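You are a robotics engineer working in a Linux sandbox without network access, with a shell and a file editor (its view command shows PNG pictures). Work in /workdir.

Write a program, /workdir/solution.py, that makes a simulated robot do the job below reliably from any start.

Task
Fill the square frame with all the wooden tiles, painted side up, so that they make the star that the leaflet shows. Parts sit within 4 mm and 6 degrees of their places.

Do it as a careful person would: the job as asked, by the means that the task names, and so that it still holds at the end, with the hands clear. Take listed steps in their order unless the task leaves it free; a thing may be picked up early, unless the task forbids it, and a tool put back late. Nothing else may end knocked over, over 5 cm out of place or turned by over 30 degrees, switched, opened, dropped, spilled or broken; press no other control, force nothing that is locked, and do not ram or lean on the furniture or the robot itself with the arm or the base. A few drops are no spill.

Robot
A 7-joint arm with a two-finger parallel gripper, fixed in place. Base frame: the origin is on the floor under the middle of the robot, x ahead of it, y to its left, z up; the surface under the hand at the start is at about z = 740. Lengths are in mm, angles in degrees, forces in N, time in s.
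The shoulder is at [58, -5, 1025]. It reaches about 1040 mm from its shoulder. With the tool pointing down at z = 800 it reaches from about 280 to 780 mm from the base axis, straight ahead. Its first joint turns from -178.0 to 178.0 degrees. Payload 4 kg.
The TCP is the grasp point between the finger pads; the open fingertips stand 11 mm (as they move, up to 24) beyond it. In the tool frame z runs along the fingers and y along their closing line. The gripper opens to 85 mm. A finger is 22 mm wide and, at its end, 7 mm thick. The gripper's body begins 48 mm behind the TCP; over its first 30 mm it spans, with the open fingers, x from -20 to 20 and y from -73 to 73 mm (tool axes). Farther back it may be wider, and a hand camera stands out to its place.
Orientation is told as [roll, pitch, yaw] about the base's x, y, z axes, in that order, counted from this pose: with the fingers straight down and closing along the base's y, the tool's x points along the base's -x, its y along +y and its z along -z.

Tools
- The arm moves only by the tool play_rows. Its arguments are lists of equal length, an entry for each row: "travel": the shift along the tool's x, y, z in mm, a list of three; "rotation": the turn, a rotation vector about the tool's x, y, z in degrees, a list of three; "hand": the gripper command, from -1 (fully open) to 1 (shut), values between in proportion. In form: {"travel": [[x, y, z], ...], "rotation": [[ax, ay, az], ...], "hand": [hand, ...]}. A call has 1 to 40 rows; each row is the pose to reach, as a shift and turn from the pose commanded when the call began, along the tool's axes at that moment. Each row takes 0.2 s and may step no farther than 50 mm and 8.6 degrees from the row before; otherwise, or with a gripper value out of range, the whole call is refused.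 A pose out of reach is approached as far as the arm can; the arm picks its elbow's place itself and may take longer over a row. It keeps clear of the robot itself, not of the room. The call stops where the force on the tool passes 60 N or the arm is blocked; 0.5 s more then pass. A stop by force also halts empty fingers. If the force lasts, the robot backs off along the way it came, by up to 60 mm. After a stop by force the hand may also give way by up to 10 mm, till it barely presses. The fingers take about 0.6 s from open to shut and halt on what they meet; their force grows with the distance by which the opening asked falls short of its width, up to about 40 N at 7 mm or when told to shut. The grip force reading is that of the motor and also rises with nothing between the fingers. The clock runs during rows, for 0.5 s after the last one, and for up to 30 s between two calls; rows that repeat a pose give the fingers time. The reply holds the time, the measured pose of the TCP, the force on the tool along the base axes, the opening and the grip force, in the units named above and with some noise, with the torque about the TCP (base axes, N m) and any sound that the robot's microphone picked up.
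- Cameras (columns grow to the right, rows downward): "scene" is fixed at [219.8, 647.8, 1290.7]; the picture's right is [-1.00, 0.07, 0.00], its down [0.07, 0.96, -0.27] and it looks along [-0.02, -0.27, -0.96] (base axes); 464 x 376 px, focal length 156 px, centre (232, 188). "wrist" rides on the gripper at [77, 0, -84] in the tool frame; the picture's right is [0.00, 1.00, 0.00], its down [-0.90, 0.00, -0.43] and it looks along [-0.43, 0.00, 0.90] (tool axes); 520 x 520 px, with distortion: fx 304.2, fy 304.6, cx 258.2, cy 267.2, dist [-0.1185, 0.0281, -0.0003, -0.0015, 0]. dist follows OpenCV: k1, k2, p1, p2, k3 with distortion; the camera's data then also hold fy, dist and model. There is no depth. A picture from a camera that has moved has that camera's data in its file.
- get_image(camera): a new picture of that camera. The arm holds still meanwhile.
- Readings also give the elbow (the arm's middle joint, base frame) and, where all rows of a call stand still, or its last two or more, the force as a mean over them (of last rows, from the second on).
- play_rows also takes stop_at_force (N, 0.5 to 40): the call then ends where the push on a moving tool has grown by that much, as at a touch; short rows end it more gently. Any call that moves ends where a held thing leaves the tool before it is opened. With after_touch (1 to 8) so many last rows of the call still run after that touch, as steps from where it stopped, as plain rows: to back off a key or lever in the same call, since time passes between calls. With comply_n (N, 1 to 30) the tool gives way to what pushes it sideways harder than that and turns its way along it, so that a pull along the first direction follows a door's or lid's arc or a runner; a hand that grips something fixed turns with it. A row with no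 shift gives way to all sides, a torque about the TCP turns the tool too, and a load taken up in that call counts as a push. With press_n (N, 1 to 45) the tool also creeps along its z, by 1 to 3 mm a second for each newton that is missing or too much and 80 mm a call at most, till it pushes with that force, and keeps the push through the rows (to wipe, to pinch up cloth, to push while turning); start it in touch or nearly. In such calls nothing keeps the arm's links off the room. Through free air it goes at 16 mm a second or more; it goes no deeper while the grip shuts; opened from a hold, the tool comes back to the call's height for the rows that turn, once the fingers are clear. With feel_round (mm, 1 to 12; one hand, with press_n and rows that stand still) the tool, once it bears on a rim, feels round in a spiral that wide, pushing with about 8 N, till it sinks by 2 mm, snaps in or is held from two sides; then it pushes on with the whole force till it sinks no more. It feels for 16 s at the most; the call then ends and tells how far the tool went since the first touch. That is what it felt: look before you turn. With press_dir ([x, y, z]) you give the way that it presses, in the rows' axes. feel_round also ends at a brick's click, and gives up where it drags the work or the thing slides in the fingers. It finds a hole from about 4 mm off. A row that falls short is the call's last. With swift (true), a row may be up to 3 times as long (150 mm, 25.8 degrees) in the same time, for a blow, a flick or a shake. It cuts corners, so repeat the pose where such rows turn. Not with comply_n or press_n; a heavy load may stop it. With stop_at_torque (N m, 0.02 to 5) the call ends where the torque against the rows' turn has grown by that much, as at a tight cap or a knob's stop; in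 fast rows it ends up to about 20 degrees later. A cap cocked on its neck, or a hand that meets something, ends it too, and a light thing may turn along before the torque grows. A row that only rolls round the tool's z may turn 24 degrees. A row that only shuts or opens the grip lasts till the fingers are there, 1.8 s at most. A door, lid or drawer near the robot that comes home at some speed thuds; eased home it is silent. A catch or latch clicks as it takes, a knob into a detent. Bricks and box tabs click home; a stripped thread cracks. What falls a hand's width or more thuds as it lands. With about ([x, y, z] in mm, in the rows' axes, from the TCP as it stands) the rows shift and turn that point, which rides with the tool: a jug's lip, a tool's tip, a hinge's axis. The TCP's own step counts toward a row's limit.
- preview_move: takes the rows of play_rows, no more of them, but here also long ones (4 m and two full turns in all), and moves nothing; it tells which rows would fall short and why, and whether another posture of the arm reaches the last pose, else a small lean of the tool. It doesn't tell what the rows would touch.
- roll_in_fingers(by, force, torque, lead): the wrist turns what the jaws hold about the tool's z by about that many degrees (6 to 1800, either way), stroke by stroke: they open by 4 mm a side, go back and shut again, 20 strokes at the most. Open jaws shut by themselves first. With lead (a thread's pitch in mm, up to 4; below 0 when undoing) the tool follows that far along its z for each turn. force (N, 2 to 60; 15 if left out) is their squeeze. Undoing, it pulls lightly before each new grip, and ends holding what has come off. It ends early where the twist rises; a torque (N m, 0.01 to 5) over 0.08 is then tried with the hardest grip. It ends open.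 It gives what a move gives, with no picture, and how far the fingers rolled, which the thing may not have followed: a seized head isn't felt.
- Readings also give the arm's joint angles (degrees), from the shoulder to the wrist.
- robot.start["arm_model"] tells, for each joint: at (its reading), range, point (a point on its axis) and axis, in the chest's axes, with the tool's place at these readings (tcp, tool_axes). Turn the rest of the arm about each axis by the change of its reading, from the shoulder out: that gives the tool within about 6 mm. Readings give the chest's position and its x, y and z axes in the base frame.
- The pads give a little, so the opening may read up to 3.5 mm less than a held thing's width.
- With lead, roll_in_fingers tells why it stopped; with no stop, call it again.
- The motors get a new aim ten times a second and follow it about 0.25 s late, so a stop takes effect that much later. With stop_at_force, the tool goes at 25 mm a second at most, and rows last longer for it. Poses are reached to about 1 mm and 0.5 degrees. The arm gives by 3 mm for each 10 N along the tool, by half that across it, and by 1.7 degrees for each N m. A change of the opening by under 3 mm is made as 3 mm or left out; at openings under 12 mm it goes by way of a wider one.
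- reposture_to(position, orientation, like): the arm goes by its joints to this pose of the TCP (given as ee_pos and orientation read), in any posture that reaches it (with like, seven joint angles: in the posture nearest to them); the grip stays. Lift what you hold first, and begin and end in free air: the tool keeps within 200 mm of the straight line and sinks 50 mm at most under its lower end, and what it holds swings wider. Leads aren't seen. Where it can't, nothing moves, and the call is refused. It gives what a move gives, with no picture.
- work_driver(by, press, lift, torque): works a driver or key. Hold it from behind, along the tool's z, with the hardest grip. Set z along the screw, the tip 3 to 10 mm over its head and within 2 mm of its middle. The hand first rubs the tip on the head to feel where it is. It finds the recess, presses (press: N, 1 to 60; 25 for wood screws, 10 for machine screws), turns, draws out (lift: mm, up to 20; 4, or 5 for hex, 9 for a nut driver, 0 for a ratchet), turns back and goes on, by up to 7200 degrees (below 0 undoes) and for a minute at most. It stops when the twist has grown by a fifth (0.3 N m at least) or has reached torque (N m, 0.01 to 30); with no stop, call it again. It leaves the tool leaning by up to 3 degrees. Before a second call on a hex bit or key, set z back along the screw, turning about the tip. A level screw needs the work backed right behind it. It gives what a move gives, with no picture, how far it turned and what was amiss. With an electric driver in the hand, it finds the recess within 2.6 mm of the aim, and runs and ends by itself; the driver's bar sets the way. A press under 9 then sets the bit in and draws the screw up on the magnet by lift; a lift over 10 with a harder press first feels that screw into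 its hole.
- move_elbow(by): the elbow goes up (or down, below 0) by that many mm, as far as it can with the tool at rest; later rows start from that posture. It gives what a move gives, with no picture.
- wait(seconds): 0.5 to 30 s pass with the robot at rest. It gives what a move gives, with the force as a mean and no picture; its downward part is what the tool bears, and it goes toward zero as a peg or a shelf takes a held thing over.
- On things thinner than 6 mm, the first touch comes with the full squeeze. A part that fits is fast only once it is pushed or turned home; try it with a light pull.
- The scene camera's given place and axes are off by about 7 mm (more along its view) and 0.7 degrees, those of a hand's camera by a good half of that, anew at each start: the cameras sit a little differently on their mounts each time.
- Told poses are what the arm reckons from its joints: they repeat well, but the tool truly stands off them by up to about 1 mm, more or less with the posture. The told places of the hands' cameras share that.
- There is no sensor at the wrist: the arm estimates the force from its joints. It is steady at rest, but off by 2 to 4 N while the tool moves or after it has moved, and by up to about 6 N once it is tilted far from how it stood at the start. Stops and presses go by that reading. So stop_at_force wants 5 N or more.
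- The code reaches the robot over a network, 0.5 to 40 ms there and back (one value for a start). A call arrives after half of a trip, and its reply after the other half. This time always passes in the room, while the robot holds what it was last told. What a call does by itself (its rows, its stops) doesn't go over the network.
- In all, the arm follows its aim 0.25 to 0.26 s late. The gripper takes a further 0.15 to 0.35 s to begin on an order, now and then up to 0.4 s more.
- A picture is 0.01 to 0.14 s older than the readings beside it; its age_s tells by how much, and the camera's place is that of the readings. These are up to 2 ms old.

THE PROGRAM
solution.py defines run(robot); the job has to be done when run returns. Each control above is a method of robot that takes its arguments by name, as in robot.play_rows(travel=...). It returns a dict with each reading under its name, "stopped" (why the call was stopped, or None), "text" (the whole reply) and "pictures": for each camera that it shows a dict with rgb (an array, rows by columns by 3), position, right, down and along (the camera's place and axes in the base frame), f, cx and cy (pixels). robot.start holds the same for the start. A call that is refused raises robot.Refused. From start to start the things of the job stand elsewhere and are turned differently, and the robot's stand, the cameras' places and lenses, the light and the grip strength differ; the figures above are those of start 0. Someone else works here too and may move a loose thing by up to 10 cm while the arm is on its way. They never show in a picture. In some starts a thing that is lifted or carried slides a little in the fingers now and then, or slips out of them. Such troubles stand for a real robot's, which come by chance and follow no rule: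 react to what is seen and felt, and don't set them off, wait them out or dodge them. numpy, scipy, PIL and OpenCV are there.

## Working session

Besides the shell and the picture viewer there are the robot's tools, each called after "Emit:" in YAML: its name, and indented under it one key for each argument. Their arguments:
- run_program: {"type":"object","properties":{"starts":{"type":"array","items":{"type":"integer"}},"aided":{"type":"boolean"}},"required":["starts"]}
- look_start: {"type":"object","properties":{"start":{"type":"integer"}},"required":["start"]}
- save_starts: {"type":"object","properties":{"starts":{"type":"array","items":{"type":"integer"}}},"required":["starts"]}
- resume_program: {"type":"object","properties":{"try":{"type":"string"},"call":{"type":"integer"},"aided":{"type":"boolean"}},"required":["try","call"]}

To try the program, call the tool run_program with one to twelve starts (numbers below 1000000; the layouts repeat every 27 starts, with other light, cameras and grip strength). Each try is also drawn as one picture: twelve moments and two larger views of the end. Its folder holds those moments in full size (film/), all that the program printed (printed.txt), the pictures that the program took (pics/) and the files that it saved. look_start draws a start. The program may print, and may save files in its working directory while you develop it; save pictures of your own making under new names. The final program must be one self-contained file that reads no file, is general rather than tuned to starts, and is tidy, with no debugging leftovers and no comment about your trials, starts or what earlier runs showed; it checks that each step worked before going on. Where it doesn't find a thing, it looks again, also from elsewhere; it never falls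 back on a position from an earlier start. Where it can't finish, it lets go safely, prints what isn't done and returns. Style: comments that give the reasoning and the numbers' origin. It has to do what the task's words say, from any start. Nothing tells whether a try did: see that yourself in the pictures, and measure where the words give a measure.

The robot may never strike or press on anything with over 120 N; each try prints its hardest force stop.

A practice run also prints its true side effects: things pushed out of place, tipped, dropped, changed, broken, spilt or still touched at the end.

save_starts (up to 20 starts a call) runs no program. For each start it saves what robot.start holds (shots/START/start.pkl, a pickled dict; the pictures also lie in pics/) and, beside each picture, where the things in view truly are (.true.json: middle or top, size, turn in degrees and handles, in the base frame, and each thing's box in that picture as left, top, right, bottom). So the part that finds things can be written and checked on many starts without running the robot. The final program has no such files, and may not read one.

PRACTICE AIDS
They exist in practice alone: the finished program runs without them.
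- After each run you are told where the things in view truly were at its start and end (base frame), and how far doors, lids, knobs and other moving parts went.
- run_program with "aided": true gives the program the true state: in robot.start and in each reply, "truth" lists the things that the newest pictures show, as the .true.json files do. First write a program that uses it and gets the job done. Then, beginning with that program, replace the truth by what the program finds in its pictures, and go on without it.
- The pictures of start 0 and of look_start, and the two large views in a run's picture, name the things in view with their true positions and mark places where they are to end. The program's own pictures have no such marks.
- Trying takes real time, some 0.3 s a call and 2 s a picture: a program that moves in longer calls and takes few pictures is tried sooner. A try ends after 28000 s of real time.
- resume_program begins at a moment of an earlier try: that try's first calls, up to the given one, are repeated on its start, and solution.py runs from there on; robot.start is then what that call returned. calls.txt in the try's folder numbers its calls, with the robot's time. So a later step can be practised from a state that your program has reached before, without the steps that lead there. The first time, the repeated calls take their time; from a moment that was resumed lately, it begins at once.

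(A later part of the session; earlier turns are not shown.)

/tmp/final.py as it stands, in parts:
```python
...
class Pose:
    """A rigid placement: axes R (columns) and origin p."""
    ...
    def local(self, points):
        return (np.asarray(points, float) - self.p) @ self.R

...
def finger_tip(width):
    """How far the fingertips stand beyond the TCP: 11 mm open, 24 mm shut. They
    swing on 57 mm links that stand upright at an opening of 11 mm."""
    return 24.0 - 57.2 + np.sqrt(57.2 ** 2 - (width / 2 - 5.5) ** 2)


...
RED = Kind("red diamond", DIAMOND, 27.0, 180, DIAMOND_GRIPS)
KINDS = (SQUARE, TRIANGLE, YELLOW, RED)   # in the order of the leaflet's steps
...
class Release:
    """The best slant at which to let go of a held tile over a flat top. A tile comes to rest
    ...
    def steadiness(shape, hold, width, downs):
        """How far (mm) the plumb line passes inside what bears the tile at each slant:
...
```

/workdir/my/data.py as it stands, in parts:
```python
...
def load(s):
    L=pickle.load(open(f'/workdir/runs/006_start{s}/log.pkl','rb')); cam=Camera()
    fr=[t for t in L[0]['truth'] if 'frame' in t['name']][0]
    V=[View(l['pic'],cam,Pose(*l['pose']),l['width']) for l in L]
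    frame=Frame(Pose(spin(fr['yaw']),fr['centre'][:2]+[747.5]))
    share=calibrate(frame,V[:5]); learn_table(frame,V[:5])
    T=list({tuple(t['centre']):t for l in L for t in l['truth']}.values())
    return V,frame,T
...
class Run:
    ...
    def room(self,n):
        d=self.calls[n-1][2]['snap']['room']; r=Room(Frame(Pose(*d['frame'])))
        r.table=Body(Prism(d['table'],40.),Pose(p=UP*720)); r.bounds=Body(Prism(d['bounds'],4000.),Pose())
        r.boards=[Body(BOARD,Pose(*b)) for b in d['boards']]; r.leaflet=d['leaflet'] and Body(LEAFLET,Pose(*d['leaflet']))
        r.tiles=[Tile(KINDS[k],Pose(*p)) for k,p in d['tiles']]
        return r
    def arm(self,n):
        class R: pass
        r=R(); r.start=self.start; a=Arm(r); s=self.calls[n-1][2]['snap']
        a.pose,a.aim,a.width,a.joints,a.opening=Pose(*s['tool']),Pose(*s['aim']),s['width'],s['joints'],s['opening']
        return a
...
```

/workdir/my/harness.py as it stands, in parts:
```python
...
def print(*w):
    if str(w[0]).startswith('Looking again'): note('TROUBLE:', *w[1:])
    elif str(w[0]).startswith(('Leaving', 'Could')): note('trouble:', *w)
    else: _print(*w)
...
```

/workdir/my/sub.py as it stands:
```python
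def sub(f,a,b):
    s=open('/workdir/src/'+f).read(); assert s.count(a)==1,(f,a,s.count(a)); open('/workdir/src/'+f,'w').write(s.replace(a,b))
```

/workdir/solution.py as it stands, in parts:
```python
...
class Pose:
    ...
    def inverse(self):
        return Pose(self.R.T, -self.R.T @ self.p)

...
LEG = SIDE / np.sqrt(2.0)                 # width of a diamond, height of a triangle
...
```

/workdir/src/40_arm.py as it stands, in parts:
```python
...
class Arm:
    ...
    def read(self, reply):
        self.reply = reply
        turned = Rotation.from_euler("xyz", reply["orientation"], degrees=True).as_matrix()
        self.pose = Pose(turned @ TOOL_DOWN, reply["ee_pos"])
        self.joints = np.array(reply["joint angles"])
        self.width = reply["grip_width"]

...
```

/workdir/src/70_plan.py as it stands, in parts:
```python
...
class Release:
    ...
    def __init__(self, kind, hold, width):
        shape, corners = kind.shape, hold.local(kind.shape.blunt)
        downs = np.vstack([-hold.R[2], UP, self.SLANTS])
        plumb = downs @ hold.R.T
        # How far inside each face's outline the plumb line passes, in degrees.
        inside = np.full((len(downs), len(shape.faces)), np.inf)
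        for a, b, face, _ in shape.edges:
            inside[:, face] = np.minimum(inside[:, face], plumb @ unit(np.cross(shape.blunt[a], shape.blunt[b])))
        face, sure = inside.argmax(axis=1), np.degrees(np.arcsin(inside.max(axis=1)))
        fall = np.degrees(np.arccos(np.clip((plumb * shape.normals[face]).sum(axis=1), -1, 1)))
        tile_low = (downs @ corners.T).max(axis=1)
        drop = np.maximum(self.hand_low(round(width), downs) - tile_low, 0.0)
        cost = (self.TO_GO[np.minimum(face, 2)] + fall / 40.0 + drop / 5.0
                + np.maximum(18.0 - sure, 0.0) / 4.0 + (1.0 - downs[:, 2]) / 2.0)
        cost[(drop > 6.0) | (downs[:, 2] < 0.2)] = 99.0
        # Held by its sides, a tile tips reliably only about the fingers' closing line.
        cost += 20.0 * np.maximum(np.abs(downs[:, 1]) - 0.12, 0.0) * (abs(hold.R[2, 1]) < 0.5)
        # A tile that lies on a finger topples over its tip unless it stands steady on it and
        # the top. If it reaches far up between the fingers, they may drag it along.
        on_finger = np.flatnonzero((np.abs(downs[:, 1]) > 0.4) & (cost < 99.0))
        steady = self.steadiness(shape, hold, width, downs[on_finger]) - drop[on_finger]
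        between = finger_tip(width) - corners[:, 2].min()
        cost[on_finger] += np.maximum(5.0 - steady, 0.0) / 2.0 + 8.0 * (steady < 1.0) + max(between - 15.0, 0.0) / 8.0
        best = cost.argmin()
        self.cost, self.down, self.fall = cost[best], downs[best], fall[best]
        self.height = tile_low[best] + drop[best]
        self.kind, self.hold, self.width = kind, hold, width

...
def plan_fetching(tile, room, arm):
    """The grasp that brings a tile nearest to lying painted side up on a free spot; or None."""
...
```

```bash
cd /workdir && ls my; cat my/data.py; grep -h -A14 "take red diamond.*tilt 9\|take red diamond.*tilt 8" runs/030*/log.txt runs/024_start312/log.txt | grep "take red\|set down\|held\|tile? red" | cut -c1-170
```

```text
a.png
b.png
cal.py
col.py
collect.py
data.py
exp.py
exp_drag.py
exp_flip.py
h.py
harness.py
l.sh
leaf.py
lint.py
m.py
mont.py
mont0.png
mont1.png
mont2.png
o.py
pad.py
res.py
res2.py
res3.py
res4.py
res5.py
res6.py
res7.py
s.sh
show.py
stat.py
sub.py
t1.py
t2.py
t3.py
t4.py
t5.py
t6.py
t7.py
t8.py
t9.py
tile.py
v.py
w.py
z.py
import pickle,sys,time,glob,json
exec(''.join(open(f).read() for f in sorted(glob.glob('/workdir/src/*.py'))))
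note=print
sys.path.insert(0,'/workdir/my'); from show import grid
np.set_printoptions(precision=2,suppress=True,linewidth=200)
STARTS=(27,31,32,37,42,48,49,50,53)
def load(s):
    L=pickle.load(open(f'/workdir/runs/006_start{s}/log.pkl','rb')); cam=Camera()
    fr=[t for t in L[0]['truth'] if 'frame' in t['name']][0]
    V=[View(l['pic'],cam,Pose(*l['pose']),l['width']) for l in L]
    frame=Frame(Pose(spin(fr['yaw']),fr['centre'][:2]+[747.5]))
    share=calibrate(frame,V[:5]); learn_table(frame,V[:5])
    T=list({tuple(t['centre']):t for l in L for t in l['truth']}.values())
    return V,frame,T
def draw(v,bodies,sc=1,im=None,col=(0,255,255)):
    if im is None: im=cv2.resize(v.rgb,None,fx=sc,fy=sc,interpolation=cv2.INTER_CUBIC)
    for b in bodies:
        C=b.corners; eye=b.pose.local(v.camera.p); fr=b.shape.normals@eye>b.shape.offsets
        for a,c,f,g in b.shape.edges:
            if not fr[f]: continue
            Q=np.linspace(C[a],C[c],8); Q=Q[v.camera.local(Q)[:,2]>20]
            P=(v.project(Q)+.5)*sc-.5
            cv2.polylines(im,[np.int32(P*16)],False,(255,0,255) if 1 in (f,g) and fr[1] else col,1,cv2.LINE_AA,4)
    return im
def load_room(s):
    import os
    V,frame,T=load(s); f=f'/tmp/room{s}.pkl'; room=Room(frame)
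    if os.path.exists(f): a,b,c=pickle.load(open(f,'rb'))
    else:
        t=find_table(frame,V[5:]); l=find_leaflet(frame,V[5:])
        a,b,c=[(x.pose.R,x.pose.p) for x in find_boards(frame,t,V[5:])],(l.pose.R,l.pose.p),t.shape.outline; pickle.dump((a,b,c),open(f,'wb'))
    room.boards=[Body(BOARD,Pose(*x)) for x in a]; room.leaflet=Body(LEAFLET,Pose(*b)); room.table=Body(Prism(c,40.),Pose(p=UP*720))
    return V,room,T
class Run:
    def __init__(self,name):
        self.dir=sorted(glob.glob(f'/workdir/runs/{name}*'),key=len)[0]
        self.start,self.calls=pickle.load(open(self.dir+'/calls.pkl','rb'))
        self.pics=[i+1 for i,c in enumerate(self.calls) if c[0]=='get_image']
        self.cam=Camera(); self.png={}
        for f in glob.glob(self.dir+'/pics*.pkl'): self.png.update(pickle.load(open(f,'rb')))
    def view(self,n,last=False):
        c=self.calls[n-1][2]; s=c['snap']; name=list(c['pictures'])[0]
        pic=dict(c['pictures'][name]); pic['rgb']=cv2.imdecode(self.png[n],1)
        t=self.calls[self.pics[-1]-1][2]['snap'] if last else s
        self.cam.fix=getattr(self,'fix',None) or Pose(*t['fix']); self.cam.table=t['table']
        v=View(pic,self.cam,Pose(*s['tool']),round(s['width']))
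        if 'grasp' in s: v.held=[Tile(KINDS[s['grasp'][0]],v.tool@Pose(*s['grasp'][1]).inverse())]
        return v
    def room(self,n):
        d=self.calls[n-1][2]['snap']['room']; r=Room(Frame(Pose(*d['frame'])))
        r.table=Body(Prism(d['table'],40.),Pose(p=UP*720)); r.bounds=Body(Prism(d['bounds'],4000.),Pose())
        r.boards=[Body(BOARD,Pose(*b)) for b in d['boards']]; r.leaflet=d['leaflet'] and Body(LEAFLET,Pose(*d['leaflet']))
        r.tiles=[Tile(KINDS[k],Pose(*p)) for k,p in d['tiles']]
        return r
    def arm(self,n):
        class R: pass
        r=R(); r.start=self.start; a=Arm(r); s=self.calls[n-1][2]['snap']
        a.pose,a.aim,a.width,a.joints,a.opening=Pose(*s['tool']),Pose(*s['aim']),s['width'],s['joints'],s['opening']
        return a
    def recal(self):
        n=[n for n in self.pics if 'room' in self.calls[n-1][2].get('snap',{})][0]
        f=self.room(n).frame; V=[self.view(k) for k in self.pics[2:6]]; old=self.view(n).known.fix
        sh=calibrate(f,V); self.fix=self.cam.fix; print('recal',sh,old.step_to(self.fix),f.pose.p)
[326 627] take red diamond [411.8 134.4 756.9] tilt 93 cost 1.5 [ 0.2  -0.24 -0.95] 44.0
[334 638] held 0.92 0.51 [-0.88  1.22 -0.    0.   -0.   -0.06] [ 1.12  0.58 -2.57  0.03 -2.84  0.52]
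[334 638] set down [199. 607. 807.] fall 40 cost 3.6 [-0.45  0.77  0.45]
[346 663] tile? red diamond [174. 643. 762.] 3 share 0.77 area 1355 [170.1 643.3 771.3] 177
[346 663] take red diamond [170.1 643.3 771.3] tilt 177 cost 0.7 [ 0.4   0.85 -0.34] 49.526911934581186
[354 680] held 0.92 0.92 [-1.09 -0.11  0.02 -0.   -0.    0.46] [-1.69  0.25  1.45 -0.01 -0.9  -0.2 ]
[354 680] set down [124. 585. 800.] fall 53 cost 5.4 [ 0.82 -0.    0.57]
[357 686] held 0.83 0.92 [-0.18  0.31  0.01 -0.    0.    0.26] [-0.4   0.52  0.97  0.   -1.41 -0.25]
[357 686] set down [124. 585. 799.] fall 53 cost 5.5 [ 0.82 -0.    0.57]
[334 647] take red diamond [411.  135.3 757.3] tilt 93 cost 1.5 [ 0.2  -0.24 -0.95] 44.0
[342 660] held 0.81 0.81 [-1.42  0.56 -0.    0.   -0.    0.16] [-0.49  0.37 -1.08  0.02 -1.53  0.46]
[342 660] set down [213. 609. 809.] fall 41 cost 3.7 [-0.44  0.75  0.49]
[354 685] tile? red diamond [164. 644. 762.] 3 share 0.76 area 964 [163.  645.9 771.5] 177
[354 685] take red diamond [163.  645.9 771.5] tilt 177 cost 1.1 [-0.06  0.94 -0.33] 49.526911934581186
[362 702] held 0.93 0.93 [ 0.2  -0.49  0.03 -0.   -0.    0.71] [-0.86  0.01  2.29 -0.   -0.84 -0.11]
[362 702] set down [156. 594. 803.] fall 50 cost 5.3 [ 0.85 -0.    0.53]
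[365 709] held 0.75 0.92 [-0.46  0.73  0.01 -0.   -0.    0.71] [-0.98  0.81  1.22 -0.02 -1.46  0.08]
[365 709] set down [151. 584. 803.] fall 49 cost 5.1 [ 0.85 -0.    0.53]
[359 703] take red diamond [411.  135.3 756.6] tilt 91 cost 1.5 [ 0.19 -0.25 -0.95] 44.0
[367 717] held 0.92 0.79 [-0.52  0.63 -0.01  0.    0.   -0.17] [ 0.69  0.31 -1.42  0.02 -0.78  0.21]
[367 717] set down [213. 607. 806.] fall 40 cost 3.6 [-0.45  0.77  0.45]
[379 742] tile? red diamond [198. 627. 762.] 3 share 0.89 area 2158 [193.6 623.5 773.3] 92
[379 742] take red diamond [193.6 623.5 773.3] tilt 92 cost 1.9 [-0.13 -0.1  -0.99] 44.0
[387 756] held 0.86 0.86 [-0.27  0.26 -0.01  0.   -0.   -0.01] [-0.29  0.22 -0.18  0.02 -0.25  0.06]
[387 756] set down [189. 592. 807.] fall 38 cost 3.6 [-0.45  0.79  0.41]
[400 783] tile? red diamond [186. 599. 762.] 3 share 0.88 area 2136 [184.5 606.  772.9] 93
[400 783] take red diamond [184.5 606.  772.9] tilt 93 cost 1.5 [-0.29  0.13 -0.95] 44.0
[409 800] held 0.69 0.92 [ 1.35  0.14 -0.    0.    0.   -0.71] [ 1.38  0.23 -1.65  0.07  1.15 -0.9 ]
[409 800] set down [182. 593. 807.] fall 42 cost 4.2 [ 0.44 -0.75  0.49]
[424 839] tile? red diamond [198. 587. 762.] 3 share 0.86 area 1948 [204.1 584.3 773.1] 93
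[424 839] take red diamond [204.1 584.3 773.1] tilt 93 cost 1.9 [-0.01 -0.16 -0.99] 44.0
[432 854] held 0.86 0.86 [ 0.12 -0.66 -0.   -0.   -0.   -0.14] [ 0.94 -0.52 -1.15 -0.02  0.07 -0.52]
[432 854] set down [ 93. 565. 807.] fall 38 cost 3.3 [-0.45 -0.79  0.41]
[447 897] tile? red diamond [102. 571. 762.] 3 share 0.85 area 2199 [103.6 578.7 773.4] 92
[447 897] take red diamond [103.6 578.7 773.4] tilt 92 cost 1.5 [ 0.3   0.07 -0.95] 44.0
[455 910] held 0.90 0.74 [ 0.16 -0.24  0.02 -0.   -0.    0.45] [ 1.23 -0.02 -1.05 -0.02 -2.69  0.12]
[455 910] set down [191. 588. 806.] fall 40 cost 3.6 [-0.45 -0.77  0.45]
[469 948] tile? red diamond [162. 634. 762.] 3 share 0.81 area 1005 [155.2 633.4 771.4] 177
[469 948] take red diamond [155.2 633.4 771.4] tilt 177 cost 1.6 [ 0.53  0.6  -0.6 ] 49.526911934581186
[476 966] take red diamond [155.3 633.  769.5] tilt 180 cost 1.7 [ 0.52  0.62 -0.59] 49.526911934581186
[484 981] held 0.90 0.90 [-0.57  0.16  0.   -0.    0.    0.34] [-0.36  0.23  0.08  0.01  0.63  0.01]
```

```bash
cd /workdir && cat my/exp_flip.py my/res7.py my/exp.py | head -120; cat > /tmp/f1.py <<'E'
exec(open('/workdir/my/data.py').read())
r=Run('030_start474')
print([n for n in r.pics if 325<n<345])
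s=r.calls[342-1][2]['snap']; hold=Pose(*s['grasp'][1]); print(hold.R,hold.p,s['grasp'])
rel=Release(RED,hold,27.0); print(rel.down,rel.cost,rel.fall,rel.height)
c=hold.local(RED.shape.blunt); print(np.c_[c,c@rel.down]); print('com',hold.local(np.zeros(3)),finger_tip(27))
print(Release.steadiness(RED.shape,hold,27.0,rel.down[None]))
for i,c in enumerate(r.calls[333:356]): print(i+334,c[0],c[2].get('ee_pos'),c[2].get('orientation'),c[2].get('contact_force'),c[2].get('grip_width'),c[2].get('stopped'))
E
python3 /tmp/f1.py
```

```text
def _work(self):
    frame, views = self.find_the_frame(); self.focus = frame.pose.p
    self.survey(frame, views)
    room, arm = self.room, self.arm
    dice = np.random.default_rng(int(abs(frame.pose.p[0])))
    for k in range(20):
        kind = (RED, TRIANGLE, YELLOW, RED, TRIANGLE, SQUARE)[k % 6]
        try:
            for goal in ('side', 'flat'):
                tiles = [t for t in room.tiles if t.kind is kind]
                if goal == 'side':
                    if any(80 < t.tilt < 100 for t in tiles): continue
                    tiles.sort(key=lambda t: (t.tilt < 150, abs(np.linalg.norm((t.pose.p - arm.shoulder)[:2]) - 560)))
                    Release.TO_GO = np.array([14.0, 14.0, 0.0])
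                else:
                    tiles = [t for t in tiles if 80 < t.tilt < 100]
                    Release.TO_GO = np.array([12.0, 0.0, 6.0])
                for tile in tiles[:2]:
                    if not tile.examined and not tile.flat: self.look_closely(tile.pose.p)
                    tile.mishaps = int(dice.choice([0, 0, 1, 2])) if goal == 'flat' else 0
                    g = plan_fetching(tile, room, arm)
                    if not g: continue
                    before = tile.tilt; tile.mishaps = 1
                    self.take(g); rest = list(room.tiles)
                    self.set_down()
                    rel = Release(kind, g.hold, g.width)
                    new = min([t for t in room.tiles if t.kind is kind], key=lambda t: np.linalg.norm(t.pose.p - self.focus))
                    note("EXP", goal, kind.name[:3], "tilt %.0f -> %.0f moved %.0f" % (before, new.tilt, np.linalg.norm((new.pose.p - self.focus)[:2])), "fall %.0f cost %.1f" % (rel.fall, rel.cost), rel.down,
                         "steady %.1f" % rel.steadiness(kind.shape, g.hold, g.width, rel.down[None])[0], g.hold.inverse().p, g.hold.inverse().R[:, 0])
                    break
        except Trouble as t:
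            note("TROUBLE", t); Release.TO_GO = np.array([12.0, 0.0, 6.0]); self.recover()
Job.work = _work
exec(open('/workdir/my/data.py').read())
note=lambda *a:None
def hidden(self, points, bodies=()):
    out, eye = ~self.inside(self.project(points)), self.camera.p
    for body in bodies: out |= body.blocks(eye, points, GROW)
    for finger in self.fingers: out |= finger.blocks(eye, points, 1.0)
    return out
View.hidden=hidden
for name in sys.argv[1:]:
  r=Run(name)
  GROW=1.2
  fin=r.room(r.pics[-1]); V=[r.view(n) for n in r.pics[-3:]]; follow_frame(V,fin)
  for t in fin.framed: fit([t],V,FLAT,[b for b in fin.bodies if b is not t])
  ref=[(t.kind,fin.frame.pose.inverse()@t.pose) for t in fin.framed]
  print(name,'final offsets',np.array([min(np.linalg.norm(p.p-q.p) for k2,q,o in star() if k2 is k) for k,p in ref]).round(1))
  for GROW in (0.3,1.2,2.0):
    E=[]
    for i,n in enumerate(r.pics):
        s=r.calls[n-1][2].get('snap',{})
        if 'room' not in s or 'grasp' in s or 'grasp' not in r.calls[r.pics[i-1]-1][2]['snap']: continue
        v=r.view(n); room=r.room(n)
        if np.linalg.norm(v.tool.p-room.frame.pose.p)>150: continue
        for t in room.framed:
            q=min((p for k,p in ref if k is t.kind),key=lambda p:np.linalg.norm(room.frame.pose(p.p)-t.pose.p)); t.ref=q
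            t.pose=room.frame.pose@Pose(spin(wrap(q.yaw+room.frame.pose.yaw-t.pose.yaw,t.kind.period)+t.pose.yaw-room.frame.pose.yaw),q.p)
        follow_frame([v],room)
        for t in room.framed:
            if np.linalg.norm((t.pose.p-v.tool.p)[:2])<80 and seeing([v],t.pose.p,room):
                b=t.pose; oth=[x for x in room.near(t.pose.p,80) if x is not t]; cnt=len(Edges(t.segments(v),v,oth).points)
                sh=fit([t],[v],FLAT,oth); d=b.step_to(t.pose); t.pose=b; E.append((np.linalg.norm(d[:2]),abs(d[5]),sh,cnt,n,KINDS.index(t.kind)))
    E=np.array(E); print(GROW,len(E),np.percentile(E[:,0],[50,90,100]),np.percentile(E[:,1],[50,90,100]),np.percentile(E[:,2],[0,5,50])); print('   ',E[(E[:,0]>1.1)|(E[:,2]<.6)].round(2).tolist())

import pickle
def run(robot):
    arm=Arm(robot); log=[]
    T=robot.start['truth']
    def pic(name,cam='wrist'):
        r=robot.get_image(camera=cam)
        log.append(dict(name=name,pic=r['pictures'][cam],pose=(arm.pose.R,arm.pose.p),width=arm.width,joints=arm.joints,truth=r['truth']))
    def hand(w):
        arm.opening=w; arm.play([arm.aim]); print(w,arm.width,arm.reply['grasp_force'],arm.reply['t'])
    for R,w in ((turn([65,0,0])@spin(-90)@TOOL_DOWN,85),(turn([65,0,0])@spin(-180)@TOOL_DOWN,85),(turn([65,0,0])@spin(-180)@TOOL_DOWN,33)):
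        try: arm.move(Pose(R,[400,540,1030]))
        except Trouble as e: print(e)
        hand(w); pic('hand','scene')
    hand(85)
    c=np.array(T[0]['centre']); c[2]=750
    for h,side in ((140,-20),(110,-110),(140,-200),(110,-290)): arm.move(arm.view_pose(c,h,side)); pic('cal')
    for t,ang,w,dst in ((T[4],65+180,46,(-50,-50)),(T[7],46+90,32.5,(0,50)),(T[12],-46-22.5+180,32.5,(40,-30))):
        p=np.array(t['centre']); p[2]=t['foot_top_z'][1]-5+finger_tip(w)
        hand(w+16)
        if t['name'][0]=='d': ang=t['yaw']+180
        g=tool_pose(p,ang)
        arm.move(g.raised(60)); pic('above'); arm.move(g,step=15); pic('at'); hand(0); pic('shut'); arm.move(g.raised(50),step=15); pic('lifted')
        d=tool_pose(np.r_[c[:2]+dst,p[2]-756+747.5],-135)
        arm.move(g.raised(60),d.raised(60)); pic('carried'); print(arm.width)
        arm.move(d.raised(12),step=15); pic('hover')
        for dz in (2,1,0,-1,-2): arm.play([d.raised(dz)]*2); print(dz,(arm.pose.p-d.p).round(1),arm.force,arm.reply['wrist_torque'])
        pic('pressed'); arm.play([d]*2)
        hand(w+6); pic('open'); arm.move(d.raised(60),step=15); pic('after')
    pickle.dump(log,open('log.pkl','wb'))
[328, 330, 332, 334, 336, 342]
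[[ 0.76  0.   -0.65]
 [ 0.65 -0.    0.76]
 [ 0.   -1.    0.  ]] [ 21.77 -15.2    0.  ] (3, (array([[ 0.76,  0.  , -0.65],
       [ 0.65, -0.  ,  0.76],
       [ 0.  , -1.  ,  0.  ]]), array([ 21.77, -15.2 ,   0.  ])), 27.0, 44.0)
[-0.45  0.77  0.45] 3.453919960010033 39.499126113798056 50.122991900476414
[[ 25.64 -13.5   -1.95 -22.72]
 [  4.82 -13.5   39.08   5.18]
 [-38.9  -13.5   53.36  31.14]
 [-18.09 -13.5   12.34   3.24]
 [ 20.87  13.5    2.14   2.09]
 [  3.13  13.5   37.1   25.87]
 [-34.14  13.5   49.28  48.  ]
 [-16.4   13.5   14.31  24.22]
 [ 25.64  11.1   -1.95  -3.74]
 [  4.82  11.1   39.08  24.16]
 [-38.9   11.1   53.36  50.12]
 [-18.09  11.1   12.34  22.23]]
com [-6.63 -0.   25.71] 23.437796567310066
[3.21]
334 get_image None None None None None
335 play_rows [391.0, 159.6, 831.4] [3.1, -18.0, -58.8] [0.0, -0.7, 3.1] 85.2 None
336 get_image None None None None None
337 play_rows [391.0, 159.6, 831.6] [3.2, -17.9, -58.8] [0.1, -0.9, 3.2] 44.4 None
338 play_rows [402.9, 147.0, 779.6] [3.0, -18.0, -57.5] [0.1, -1.3, 1.8] 44.4 None
339 play_rows [402.9, 147.0, 779.6] [3.0, -18.0, -57.5] [0.1, -1.1, 1.7] 27.3 None
340 play_rows [403.7, 146.4, 799.5] [3.0, -18.0, -57.5] [-1.3, -1.2, -0.9] 27.3 None
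341 play_rows [403.4, 146.9, 819.3] [3.0, -17.9, -57.5] [0.2, -2.3, -1.4] 27.3 None
342 get_image None None None None None
343 play_rows [212.8, 609.1, 838.6] [-57.2, 25.8, -94.3] [-0.3, -0.9, 0.3] 26.7 None
344 play_rows [213.8, 608.7, 818.3] [-57.1, 25.7, -94.2] [-0.2, -0.2, 1.4] 26.7 None
345 play_rows [213.9, 609.0, 809.7] [-57.0, 25.6, -94.1] [0.6, -1.2, 3.5] 26.7 None
346 play_rows [213.7, 608.8, 807.6] [-57.0, 25.6, -94.1] [1.9, 0.0, 0.6] 33.6 None
347 play_rows [253.1, 594.7, 817.4] [-57.1, 25.6, -94.1] [0.5, 0.9, 0.3] 33.6 None
348 play_rows [253.6, 594.8, 817.5] [-56.5, 25.6, -93.9] [-1.6, 0.2, 0.8] 84.9 None
349 play_rows [161.9, 593.5, 865.8] [0.1, 0.1, 27.6] [-3.2, 0.9, 1.7] 84.9 None
350 get_image None None None None None
351 play_rows [191.1, 644.2, 865.3] [0.2, 0.1, -87.1] [-0.3, 0.5, 1.3] 84.9 None
352 get_image None None None None None
353 play_rows [225.2, 596.3, 864.9] [-0.1, -0.1, 157.8] [-2.9, -0.3, 0.9] 84.9 None
354 get_image None None None None None
355 play_rows [167.3, 572.5, 804.2] [6.9, 70.7, -79.3] [-1.3, -0.1, -1.0] 84.9 None
356 get_image None None None None None
```

```bash
cd /workdir && cat > /tmp/r3.py <<'E'
exec(open('/workdir/my/data.py').read())
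import os,re
for d in sorted(glob.glob('/workdir/runs/0[123]*')):
    if not os.path.exists(d+'/log.txt') or not os.path.exists(d+'/calls.pkl'): continue
    L=open(d+'/log.txt').read().split('\n'); C=None
    for i,l in enumerate(L):
        m=re.search(r'\[(\d+) .*set down .* fall (\d+) cost ([\d.]+) \[(.*)\]',l)
        if m and int(m[2])>5:
            dn=np.array(m[4].split(),float)
            if abs(dn[1])<0.4: continue
            take=[x for x in L[:i] if '] take' in x]
            if not take: continue
            take=take[-1]; kind=take.split('take ')[1].split(' [')[0]; tilt=re.search(r'tilt (\d+)',take)[1]
            nxt=[x for x in L[i:] if '] take '+kind in x or 'tile? '+kind in x][:1]
            res=nxt and (re.search(r'tilt (\d+)',nxt[0]) or re.search(r'(\d+)$',nxt[0]))[1]
            C=C or pickle.load(open(d+'/calls.pkl','rb'))[1]
            s=C[int(m[1])-1][2].get('snap',{})
            if 'grasp' not in s: continue
            K=KINDS[s['grasp'][0]]; hold=Pose(*s['grasp'][1]); w=s['grasp'][2]
            c=hold.local(K.shape.blunt[:len(K.shape.corners)]); dep=np.sort(c@dn)[::-1]
            com=hold.local(np.zeros(3))
            print(d[14:],kind[:3],'->',round(int(res)/90)*90 if res else None,'fall',m[2],dn,'gap12 %.1f'%(dep[0]-dep[1]),'com h %.0f'%(dep[0]-com@dn),'com',(com-[0,0,finger_tip(w)]).round(),'steady %.1f'%Release.steadiness(K.shape,hold,w,dn[None])[0])
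E
python3 /tmp/r3.py | awk '$1>="016"' | sort -k2,2 -k4,4n
```

```text
019_start221 red -> 90 fall 39 [-0.45  0.77  0.45] gap12 16.8 com h 33 com [-1.  0.  2.] steady 4.3
024_start308 red -> 90 fall 49 [-0.66 -0.66  0.37] gap12 13.1 com h 36 com [ 1. -0.  2.] steady 2.0
024_start312 red -> 90 fall 38 [-0.45  0.79  0.41] gap12 17.6 com h 32 com [-12.   0.   2.] steady 2.1
024_start312 red -> 90 fall 38 [-0.45 -0.79  0.41] gap12 17.6 com h 32 com [-12.  -0.   2.] steady 2.1
024_start312 red -> 90 fall 40 [-0.45  0.77  0.45] gap12 16.8 com h 33 com [-5.  0.  1.] steady 3.3
024_start312 red -> 90 fall 42 [ 0.44 -0.75  0.49] gap12 16.2 com h 34 com [6. 0. 2.] steady 2.5
019_start200 red -> 180 fall 48 [-0.66 -0.66  0.37] gap12 13.1 com h 36 com [ 0. -0.  2.] steady 2.1
019_start221 red -> 180 fall 39 [ 0.45 -0.77  0.45] gap12 16.8 com h 33 com [6. 0. 2.] steady 3.1
019_start85 red -> 180 fall 39 [0.45 0.77 0.45] gap12 16.8 com h 33 com [ 7. -0.  2.] steady 3.1
024_start308 red -> 180 fall 40 [-0.45  0.77  0.45] gap12 16.8 com h 33 com [-5. -0.  1.] steady 3.3
024_start312 red -> 180 fall 40 [-0.45 -0.77  0.45] gap12 16.8 com h 33 com [-6.  0.  2.] steady 3.2
030_start420 red -> 180 fall 40 [-0.45  0.77  0.45] gap12 16.8 com h 33 com [-6.  0.  2.] steady 3.2
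030_start474 red -> 180 fall 41 [-0.44  0.75  0.49] gap12 16.2 com h 34 com [-7. -0.  2.] steady 2.5
019_start214 whi -> 0 fall 40 [0.21 0.77 0.6 ] gap12 10.2 com h 18 com [-1.  0.  5.] steady 3.1
019_start214 whi -> 0 fall 51 [ 0.63 -0.63  0.45] gap12 5.4 com h 26 com [0. 0. 5.] steady 3.0
019_start85 whi -> 0 fall 51 [-0.63 -0.63  0.45] gap12 5.4 com h 26 com [ 0. -0.  2.] steady 3.9
022_start203 whi -> 0 fall 43 [0.42 0.73 0.53] gap12 7.6 com h 24 com [-0. -0.  5.] steady 4.4
022_start209 whi -> 0 fall 39 [ 0.   -0.77  0.64] gap12 0.1 com h 14 com [-0.  0.  5.] steady 4.8
023_start301 whi -> 0 fall 51 [-0.63 -0.63  0.45] gap12 5.4 com h 26 com [ 0. -0.  5.] steady 2.8
023_start307 whi -> 0 fall 43 [ 0.42 -0.73  0.53] gap12 7.6 com h 24 com [ 0. -0.  8.] steady 3.9
024_start311 whi -> 0 fall 43 [0.42 0.73 0.53] gap12 7.6 com h 24 com [0. 0. 5.] steady 4.6
024_start312 whi -> 0 fall 43 [-0.42  0.73  0.53] gap12 7.6 com h 24 com [ 0. -0.  1.] steady 5.1
024_start317 whi -> 0 fall 39 [ 0.   -0.77  0.64] gap12 0.2 com h 15 com [ 0. -0.  5.] steady 4.8
024_start318 whi -> 0 fall 51 [ 0.63 -0.63  0.45] gap12 5.2 com h 27 com [-0. -0.  2.] steady 1.8
030_start420 whi -> 0 fall 44 [-0.41  0.71  0.57] gap12 7.1 com h 25 com [-0. -0.  2.] steady 4.9
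030_start428 whi -> 0 fall 42 [-0.2   0.75  0.64] gap12 0.2 com h 15 com [ 0. -0.  5.] steady 4.3
030_start460 whi -> 0 fall 42 [-0.2  -0.75  0.64] gap12 0.5 com h 15 com [0. 0. 5.] steady 4.3
030_start474 whi -> 0 fall 46 [0.4  0.69 0.6 ] gap12 6.6 com h 26 com [-0. -0.  1.] steady 5.0
019_start214 yel -> 0 fall 37 [0.  0.8 0.6] gap12 0.6 com h 17 com [0. 0. 5.] steady 4.8
019_start85 yel -> 0 fall 37 [ 0.  -0.8  0.6] gap12 0.0 com h 17 com [1. 0. 5.] steady 4.8
022_start206 yel -> 0 fall 37 [0.  0.8 0.6] gap12 0.1 com h 17 com [-0. -0.  5.] steady 4.8
022_start209 yel -> 0 fall 37 [0.  0.8 0.6] gap12 0.0 com h 17 com [ 0. -0.  5.] steady 4.8
023_start206 yel -> 0 fall 37 [0.  0.8 0.6] gap12 0.0 com h 17 com [0. 0. 5.] steady 4.8
023_start219 yel -> 0 fall 37 [0.  0.8 0.6] gap12 0.2 com h 17 com [-0. -0.  4.] steady 4.8
023_start224 yel -> 0 fall 37 [ 0.  -0.8  0.6] gap12 0.1 com h 17 com [-0.  0.  5.] steady 4.8
023_start300 yel -> 0 fall 37 [0.  0.8 0.6] gap12 0.2 com h 17 com [-0. -0.  5.] steady 4.8
023_start301 yel -> 0 fall 37 [ 0.  -0.8  0.6] gap12 0.0 com h 17 com [ 0. -0.  5.] steady 4.8
023_start307 yel -> 0 fall 37 [0.  0.8 0.6] gap12 0.0 com h 17 com [-0. -0.  5.] steady 4.8
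023_start307 yel -> 0 fall 37 [0.  0.8 0.6] gap12 0.1 com h 17 com [-0. -0.  5.] steady 4.8
024_start312 yel -> 0 fall 37 [ 0.  -0.8  0.6] gap12 0.2 com h 17 com [-7. -0.  6.] steady 4.7
024_start314 yel -> 0 fall 37 [0.  0.8 0.6] gap12 0.0 com h 17 com [-0. -0.  5.] steady 4.8
024_start317 yel -> 0 fall 37 [0.  0.8 0.6] gap12 0.1 com h 17 com [-0. -0.  5.] steady 4.8
024_start318 yel -> 0 fall 37 [0.  0.8 0.6] gap12 0.2 com h 17 com [-0. -0.  5.] steady 4.8
024_start319 yel -> 0 fall 40 [-0.21  0.77  0.6 ] gap12 0.4 com h 17 com [-11.   0.   8.] steady 4.0
030_start420 yel -> 0 fall 37 [ 0.  -0.8  0.6] gap12 0.2 com h 17 com [-6. -0.  5.] steady 4.8
030_start428 yel -> 0 fall 37 [0.  0.8 0.6] gap12 0.0 com h 17 com [-0. -0.  5.] steady 4.8
030_start474 yel -> 0 fall 37 [ 0.  -0.8  0.6] gap12 0.3 com h 17 com [0. 0. 5.] steady 4.8
019_start214 yel -> 180 fall 43 [0.42 0.73 0.53] gap12 11.1 com h 32 com [-1.  0.  1.] steady 5.2
```

```bash
cd /workdir && python3 - <<'E'
exec(open('/workdir/my/sub.py').read())
sub('70_plan.py', """        best = cost.argmin()
""", """        # Stood on a point, with its middle well over the height that it has on a side, it tumbles on as it falls.
        middle = tile_low + drop - downs @ hold.local(np.zeros(3))
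        cost[on_finger] += np.maximum(middle[on_finger] - LEG / 2 - 11.0, 0.0)
        best = cost.argmin()
""")
E
cat > /tmp/f2.py <<'E'
exec(open('/workdir/my/data.py').read())
for name,n in (('030_start474',334),('024_start312',379),('024_start312',400)):
    r=Run(name); n=min(k for k in r.pics if k>n); room=r.room(n); arm=r.arm(n)
    t=[t for t in room.tiles if t.kind is RED and t.tilt>60][0]
    g=plan_fetching(t,room,arm); rel=Release(RED,g.hold,g.width); print(g.hold.inverse().p, Release.steadiness(RED.shape,g.hold,27,rel.down[None]), rel.height)
E
python3 /tmp/f2.py
sed -i 's/for k in range(20):/for k in range(12):/; s/(RED, TRIANGLE, YELLOW, RED, TRIANGLE, SQUARE)\[k % 6\]/(RED, RED, YELLOW, RED, RED, SQUARE)[k % 6]/' my/exp_flip.py
cat src/*.py my/exp_flip.py my/harness.py > solution.py
```

```text
fetch: cost 5.7, of it release 4.7, fall 37 27.0 [ 0.04  0.03 -1.  ] [ 0.  -0.8  0.6]
[-0.    0.   28.44] [2.95] 36.570312332695245
fetch: cost 5.7, of it release 4.7, fall 37 27.0 [ 0.01 -0.03 -1.  ] [0.  0.8 0.6]
[-0.    0.   28.44] [2.95] 36.570312332695245
fetch: cost 5.7, of it release 4.7, fall 37 27.0 [-0.03 -0.05 -1.  ] [ 0.  -0.8  0.6]
[-0.   -0.   28.44] [2.95] 36.570312332695245
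```

Emit:
run_program:
  starts: [474,209,301,221]

```text
start 474: the program ran to its end; ended at 505 s after 231 calls; force stops 0; side effects: none; picture: runs/031_start474/film.png
truly, at the start (base frame, mm): square tile frame middle [352.0, 465.0, 748.0], turned -45.0 degrees; square tile middle [-12.0, 627.0, 764.0], turned -98.0 degrees; square tile middle [235.0, 653.0, 764.0], turned -102.0 degrees; square tile middle [535.0, 122.0, 764.0], turned -48.0 degrees; square tile middle [523.0, 365.0, 764.0], turned 150.0 degrees; triangle tile middle [139.0, 430.0, 756.0], turned -103.0 degrees; triangle tile middle [122.0, 631.0, 764.0], turned 43.0 degrees; triangle tile middle [502.0, 268.0, 764.0], turned 95.0 degrees; triangle tile middle [635.0, 222.0, 764.0], turned 43.0 degrees; diamond tile middle [74.0, 583.0, 766.0], turned -51.0 degrees; diamond tile middle [405.0, 252.0, 766.0], turned -49.0 degrees; diamond tile middle [587.0, 174.0, 766.0], turned -48.0 degrees; diamond tile middle [61.0, 700.0, 769.0], turned -49.0 degrees; diamond tile middle [191.0, 570.0, 769.0], turned -49.0 degrees; diamond tile middle [411.0, 135.0, 756.0], turned -57.0 degrees; diamond tile middle [417.0, 340.0, 769.0], turned 99.0 degrees
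truly, at the end (base frame, mm): square tile frame middle [352.0, 465.0, 748.0], turned -45.0 degrees; square tile middle [-12.0, 627.0, 764.0], turned -98.0 degrees; square tile middle [235.0, 653.0, 764.0], turned -102.0 degrees; square tile middle [535.0, 122.0, 764.0], turned -48.0 degrees; square tile middle [240.0, 366.0, 748.0], turned 39.0 degrees; triangle tile middle [139.0, 430.0, 756.0], turned -103.0 degrees; triangle tile middle [502.0, 268.0, 764.0], turned 95.0 degrees; triangle tile middle [635.0, 222.0, 764.0], turned 43.0 degrees; diamond tile middle [74.0, 583.0, 766.0], turned -51.0 degrees; diamond tile middle [626.0, 53.0, 750.0], turned -127.0 degrees; diamond tile middle [405.0, 252.0, 766.0], turned -49.0 degrees; diamond tile middle [554.0, 221.0, 766.0], turned 138.0 degrees; diamond tile middle [61.0, 700.0, 769.0], turned -49.0 degrees; diamond tile middle [191.0, 570.0, 769.0], turned -49.0 degrees; diamond tile middle [692.0, -2.0, 756.0], turned -121.0 degrees; diamond tile middle [417.0, 340.0, 769.0], turned 99.0 degrees
Not laid: green square, green square, green square, green square, white triangle, white triangle, white triangle, white triangle, yellow diamond, yellow diamond, yellow diamond, yellow diamond, red diamond, red diamond, red diamond, red diamond
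t 504.6 cpu 71 troubles 3 [93 218] TROUBLE the tile has slipped out|[118 272] TROUBLE the tile has slipped out|[220 478] TROUBLE the tile has slipped out

start 209: the program ran to its end; ended at 953 s after 436 calls; force stops 0; side effects: none; picture: runs/031_start209/film.png
truly, at the start (base frame, mm): square tile frame middle [358.0, 538.0, 748.0], turned -42.0 degrees; square tile middle [-62.0, 717.0, 761.0], turned 175.0 degrees; square tile middle [236.0, 685.0, 764.0], turned -39.0 degrees; square tile middle [534.0, 199.0, 764.0], turned -45.0 degrees; square tile middle [532.0, 428.0, 764.0], turned -49.0 degrees; triangle tile middle [139.0, 546.0, 764.0], turned 30.0 degrees; triangle tile middle [116.0, 696.0, 764.0], turned 43.0 degrees; triangle tile middle [512.0, 311.0, 764.0], turned 46.0 degrees; triangle tile middle [681.0, 251.0, 752.0], turned 9.0 degrees; diamond tile middle [63.0, 631.0, 766.0], turned -105.0 degrees; diamond tile middle [108.0, 817.0, 766.0], turned -46.0 degrees; diamond tile middle [334.0, 355.0, 756.0], turned -134.0 degrees; diamond tile middle [583.0, 253.0, 766.0], turned -46.0 degrees; diamond tile middle [56.0, 766.0, 769.0], turned -50.0 degrees; diamond tile middle [184.0, 634.0, 769.0], turned -50.0 degrees; diamond tile middle [466.0, 261.0, 769.0], turned -38.0 degrees
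truly, at the end (base frame, mm): square tile frame middle [358.0, 538.0, 748.0], turned -42.0 degrees; square tile middle [-62.0, 717.0, 761.0], turned 175.0 degrees; square tile middle [236.0, 685.0, 764.0], turned -39.0 degrees; square tile middle [247.0, 428.0, 748.0], turned 180.0 degrees; square tile middle [614.0, 109.0, 748.0], turned 40.0 degrees; triangle tile middle [139.0, 546.0, 764.0], turned 30.0 degrees; triangle tile middle [116.0, 696.0, 764.0], turned 43.0 degrees; triangle tile middle [512.0, 311.0, 764.0], turned 46.0 degrees; triangle tile middle [681.0, 251.0, 752.0], turned 9.0 degrees; diamond tile middle [63.0, 631.0, 766.0], turned -105.0 degrees; diamond tile middle [108.0, 817.0, 766.0], turned -46.0 degrees; diamond tile middle [419.0, 355.0, 766.0], turned 20.0 degrees; diamond tile middle [593.0, 322.0, 766.0], turned -64.0 degrees; diamond tile middle [56.0, 766.0, 769.0], turned -50.0 degrees; diamond tile middle [184.0, 634.0, 769.0], turned -50.0 degrees; diamond tile middle [466.0, 261.0, 769.0], turned -38.0 degrees
Not laid: green square, green square, green square, green square, white triangle, white triangle, white triangle, white triangle, yellow diamond, yellow diamond, yellow diamond, yellow diamond, red diamond, red diamond, red diamond, red diamond
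t 952.5 cpu 87 troubles 2 [241 530] TROUBLE the red diamond is not where it was|[366 810] TROUBLE no clear way to [593. 106. 817.]

start 301: the program ran to its end; ended at 752 s after 345 calls; force stops 0; side effects: none; picture: runs/031_start301/film.png
truly, at the start (base frame, mm): square tile frame middle [423.0, 465.0, 748.0], turned -45.0 degrees; square tile middle [24.0, 647.0, 764.0], turned -63.0 degrees; square tile middle [298.0, 619.0, 764.0], turned -38.0 degrees; square tile middle [578.0, 120.0, 764.0], turned -52.0 degrees; square tile middle [621.0, 334.0, 764.0], turned -168.0 degrees; triangle tile middle [226.0, 476.0, 764.0], turned -107.0 degrees; triangle tile middle [228.0, 683.0, 764.0], turned 112.0 degrees; triangle tile middle [569.0, 233.0, 764.0], turned 40.0 degrees; triangle tile middle [770.0, 218.0, 756.0], turned 71.0 degrees; diamond tile middle [130.0, 580.0, 766.0], turned -50.0 degrees; diamond tile middle [153.0, 793.0, 766.0], turned -22.0 degrees; diamond tile middle [458.0, 259.0, 766.0], turned -53.0 degrees; diamond tile middle [687.0, 103.0, 756.0], turned 17.0 degrees; diamond tile middle [115.0, 697.0, 769.0], turned -49.0 degrees; diamond tile middle [246.0, 568.0, 769.0], turned -49.0 degrees; diamond tile middle [518.0, 189.0, 769.0], turned -45.0 degrees
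truly, at the end (base frame, mm): square tile frame middle [423.0, 465.0, 748.0], turned -45.0 degrees; square tile middle [24.0, 647.0, 764.0], turned -63.0 degrees; square tile middle [298.0, 619.0, 764.0], turned -38.0 degrees; square tile middle [311.0, 374.0, 748.0], turned -79.0 degrees; square tile middle [621.0, 334.0, 764.0], turned -168.0 degrees; triangle tile middle [226.0, 476.0, 764.0], turned -107.0 degrees; triangle tile middle [228.0, 683.0, 764.0], turned 112.0 degrees; triangle tile middle [569.0, 233.0, 764.0], turned 40.0 degrees; triangle tile middle [770.0, 218.0, 756.0], turned 71.0 degrees; diamond tile middle [130.0, 580.0, 766.0], turned -50.0 degrees; diamond tile middle [153.0, 793.0, 766.0], turned -22.0 degrees; diamond tile middle [458.0, 259.0, 766.0], turned -53.0 degrees; diamond tile middle [503.0, 305.0, 772.0], turned -20.0 degrees; diamond tile middle [115.0, 697.0, 769.0], turned -49.0 degrees; diamond tile middle [246.0, 568.0, 769.0], turned -49.0 degrees; mosaic board middle [573.0, 237.0, 748.0], turned -49.0 degrees
Not laid: green square, green square, green square, green square, white triangle, white triangle, white triangle, white triangle, yellow diamond, yellow diamond, yellow diamond, yellow diamond, red diamond, red diamond, red diamond, red diamond
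t 752.2 cpu 117 troubles 0

start 221: the program ran to its end; ended at 699 s after 342 calls; force stops 0; side effects: none; picture: runs/031_start221/film.png
truly, at the start (base frame, mm): square tile frame middle [325.0, 504.0, 748.0], turned -45.0 degrees; square tile middle [-64.0, 700.0, 764.0], turned 77.0 degrees; square tile middle [181.0, 687.0, 764.0], turned 79.0 degrees; square tile middle [501.0, 131.0, 764.0], turned 177.0 degrees; square tile middle [499.0, 382.0, 764.0], turned -11.0 degrees; triangle tile middle [67.0, 559.0, 764.0], turned 43.0 degrees; triangle tile middle [145.0, 806.0, 748.0], turned 97.0 degrees; triangle tile middle [509.0, 248.0, 764.0], turned -48.0 degrees; triangle tile middle [640.0, 217.0, 764.0], turned 19.0 degrees; diamond tile middle [14.0, 635.0, 766.0], turned -58.0 degrees; diamond tile middle [79.0, 844.0, 766.0], turned -14.0 degrees; diamond tile middle [322.0, 303.0, 764.0], turned 116.0 degrees; diamond tile middle [558.0, 197.0, 766.0], turned -49.0 degrees; diamond tile middle [15.0, 753.0, 769.0], turned -57.0 degrees; diamond tile middle [128.0, 608.0, 769.0], turned -56.0 degrees; diamond tile middle [406.0, 202.0, 769.0], turned -117.0 degrees
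truly, at the end (base frame, mm): square tile frame middle [325.0, 504.0, 748.0], turned -45.0 degrees; square tile middle [-64.0, 700.0, 764.0], turned 77.0 degrees; square tile middle [181.0, 687.0, 764.0], turned 79.0 degrees; square tile middle [501.0, 131.0, 764.0], turned 177.0 degrees; square tile middle [117.0, 616.0, 764.0], turned -160.0 degrees; triangle tile middle [67.0, 559.0, 764.0], turned 43.0 degrees; triangle tile middle [145.0, 806.0, 748.0], turned 97.0 degrees; triangle tile middle [509.0, 248.0, 764.0], turned -48.0 degrees; triangle tile middle [640.0, 217.0, 764.0], turned 19.0 degrees; diamond tile middle [14.0, 636.0, 766.0], turned -58.0 degrees; diamond tile middle [79.0, 844.0, 766.0], turned -14.0 degrees; diamond tile middle [321.0, 303.0, 764.0], turned 116.0 degrees; diamond tile middle [639.0, 76.0, 750.0], turned 128.0 degrees; diamond tile middle [15.0, 753.0, 769.0], turned -57.0 degrees; diamond tile middle [565.0, 440.0, 756.0], turned 140.0 degrees; diamond tile middle [406.0, 202.0, 769.0], turned -117.0 degrees
Not laid: green square, green square, green square, green square, white triangle, white triangle, white triangle, white triangle, yellow diamond, yellow diamond, yellow diamond, yellow diamond, red diamond, red diamond, red diamond, red diamond
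t 699.0 cpu 82 troubles 2 [113 240] TROUBLE the yellow diamond is not where it was|[214 444] TROUBLE the red diamond is not where it was
```

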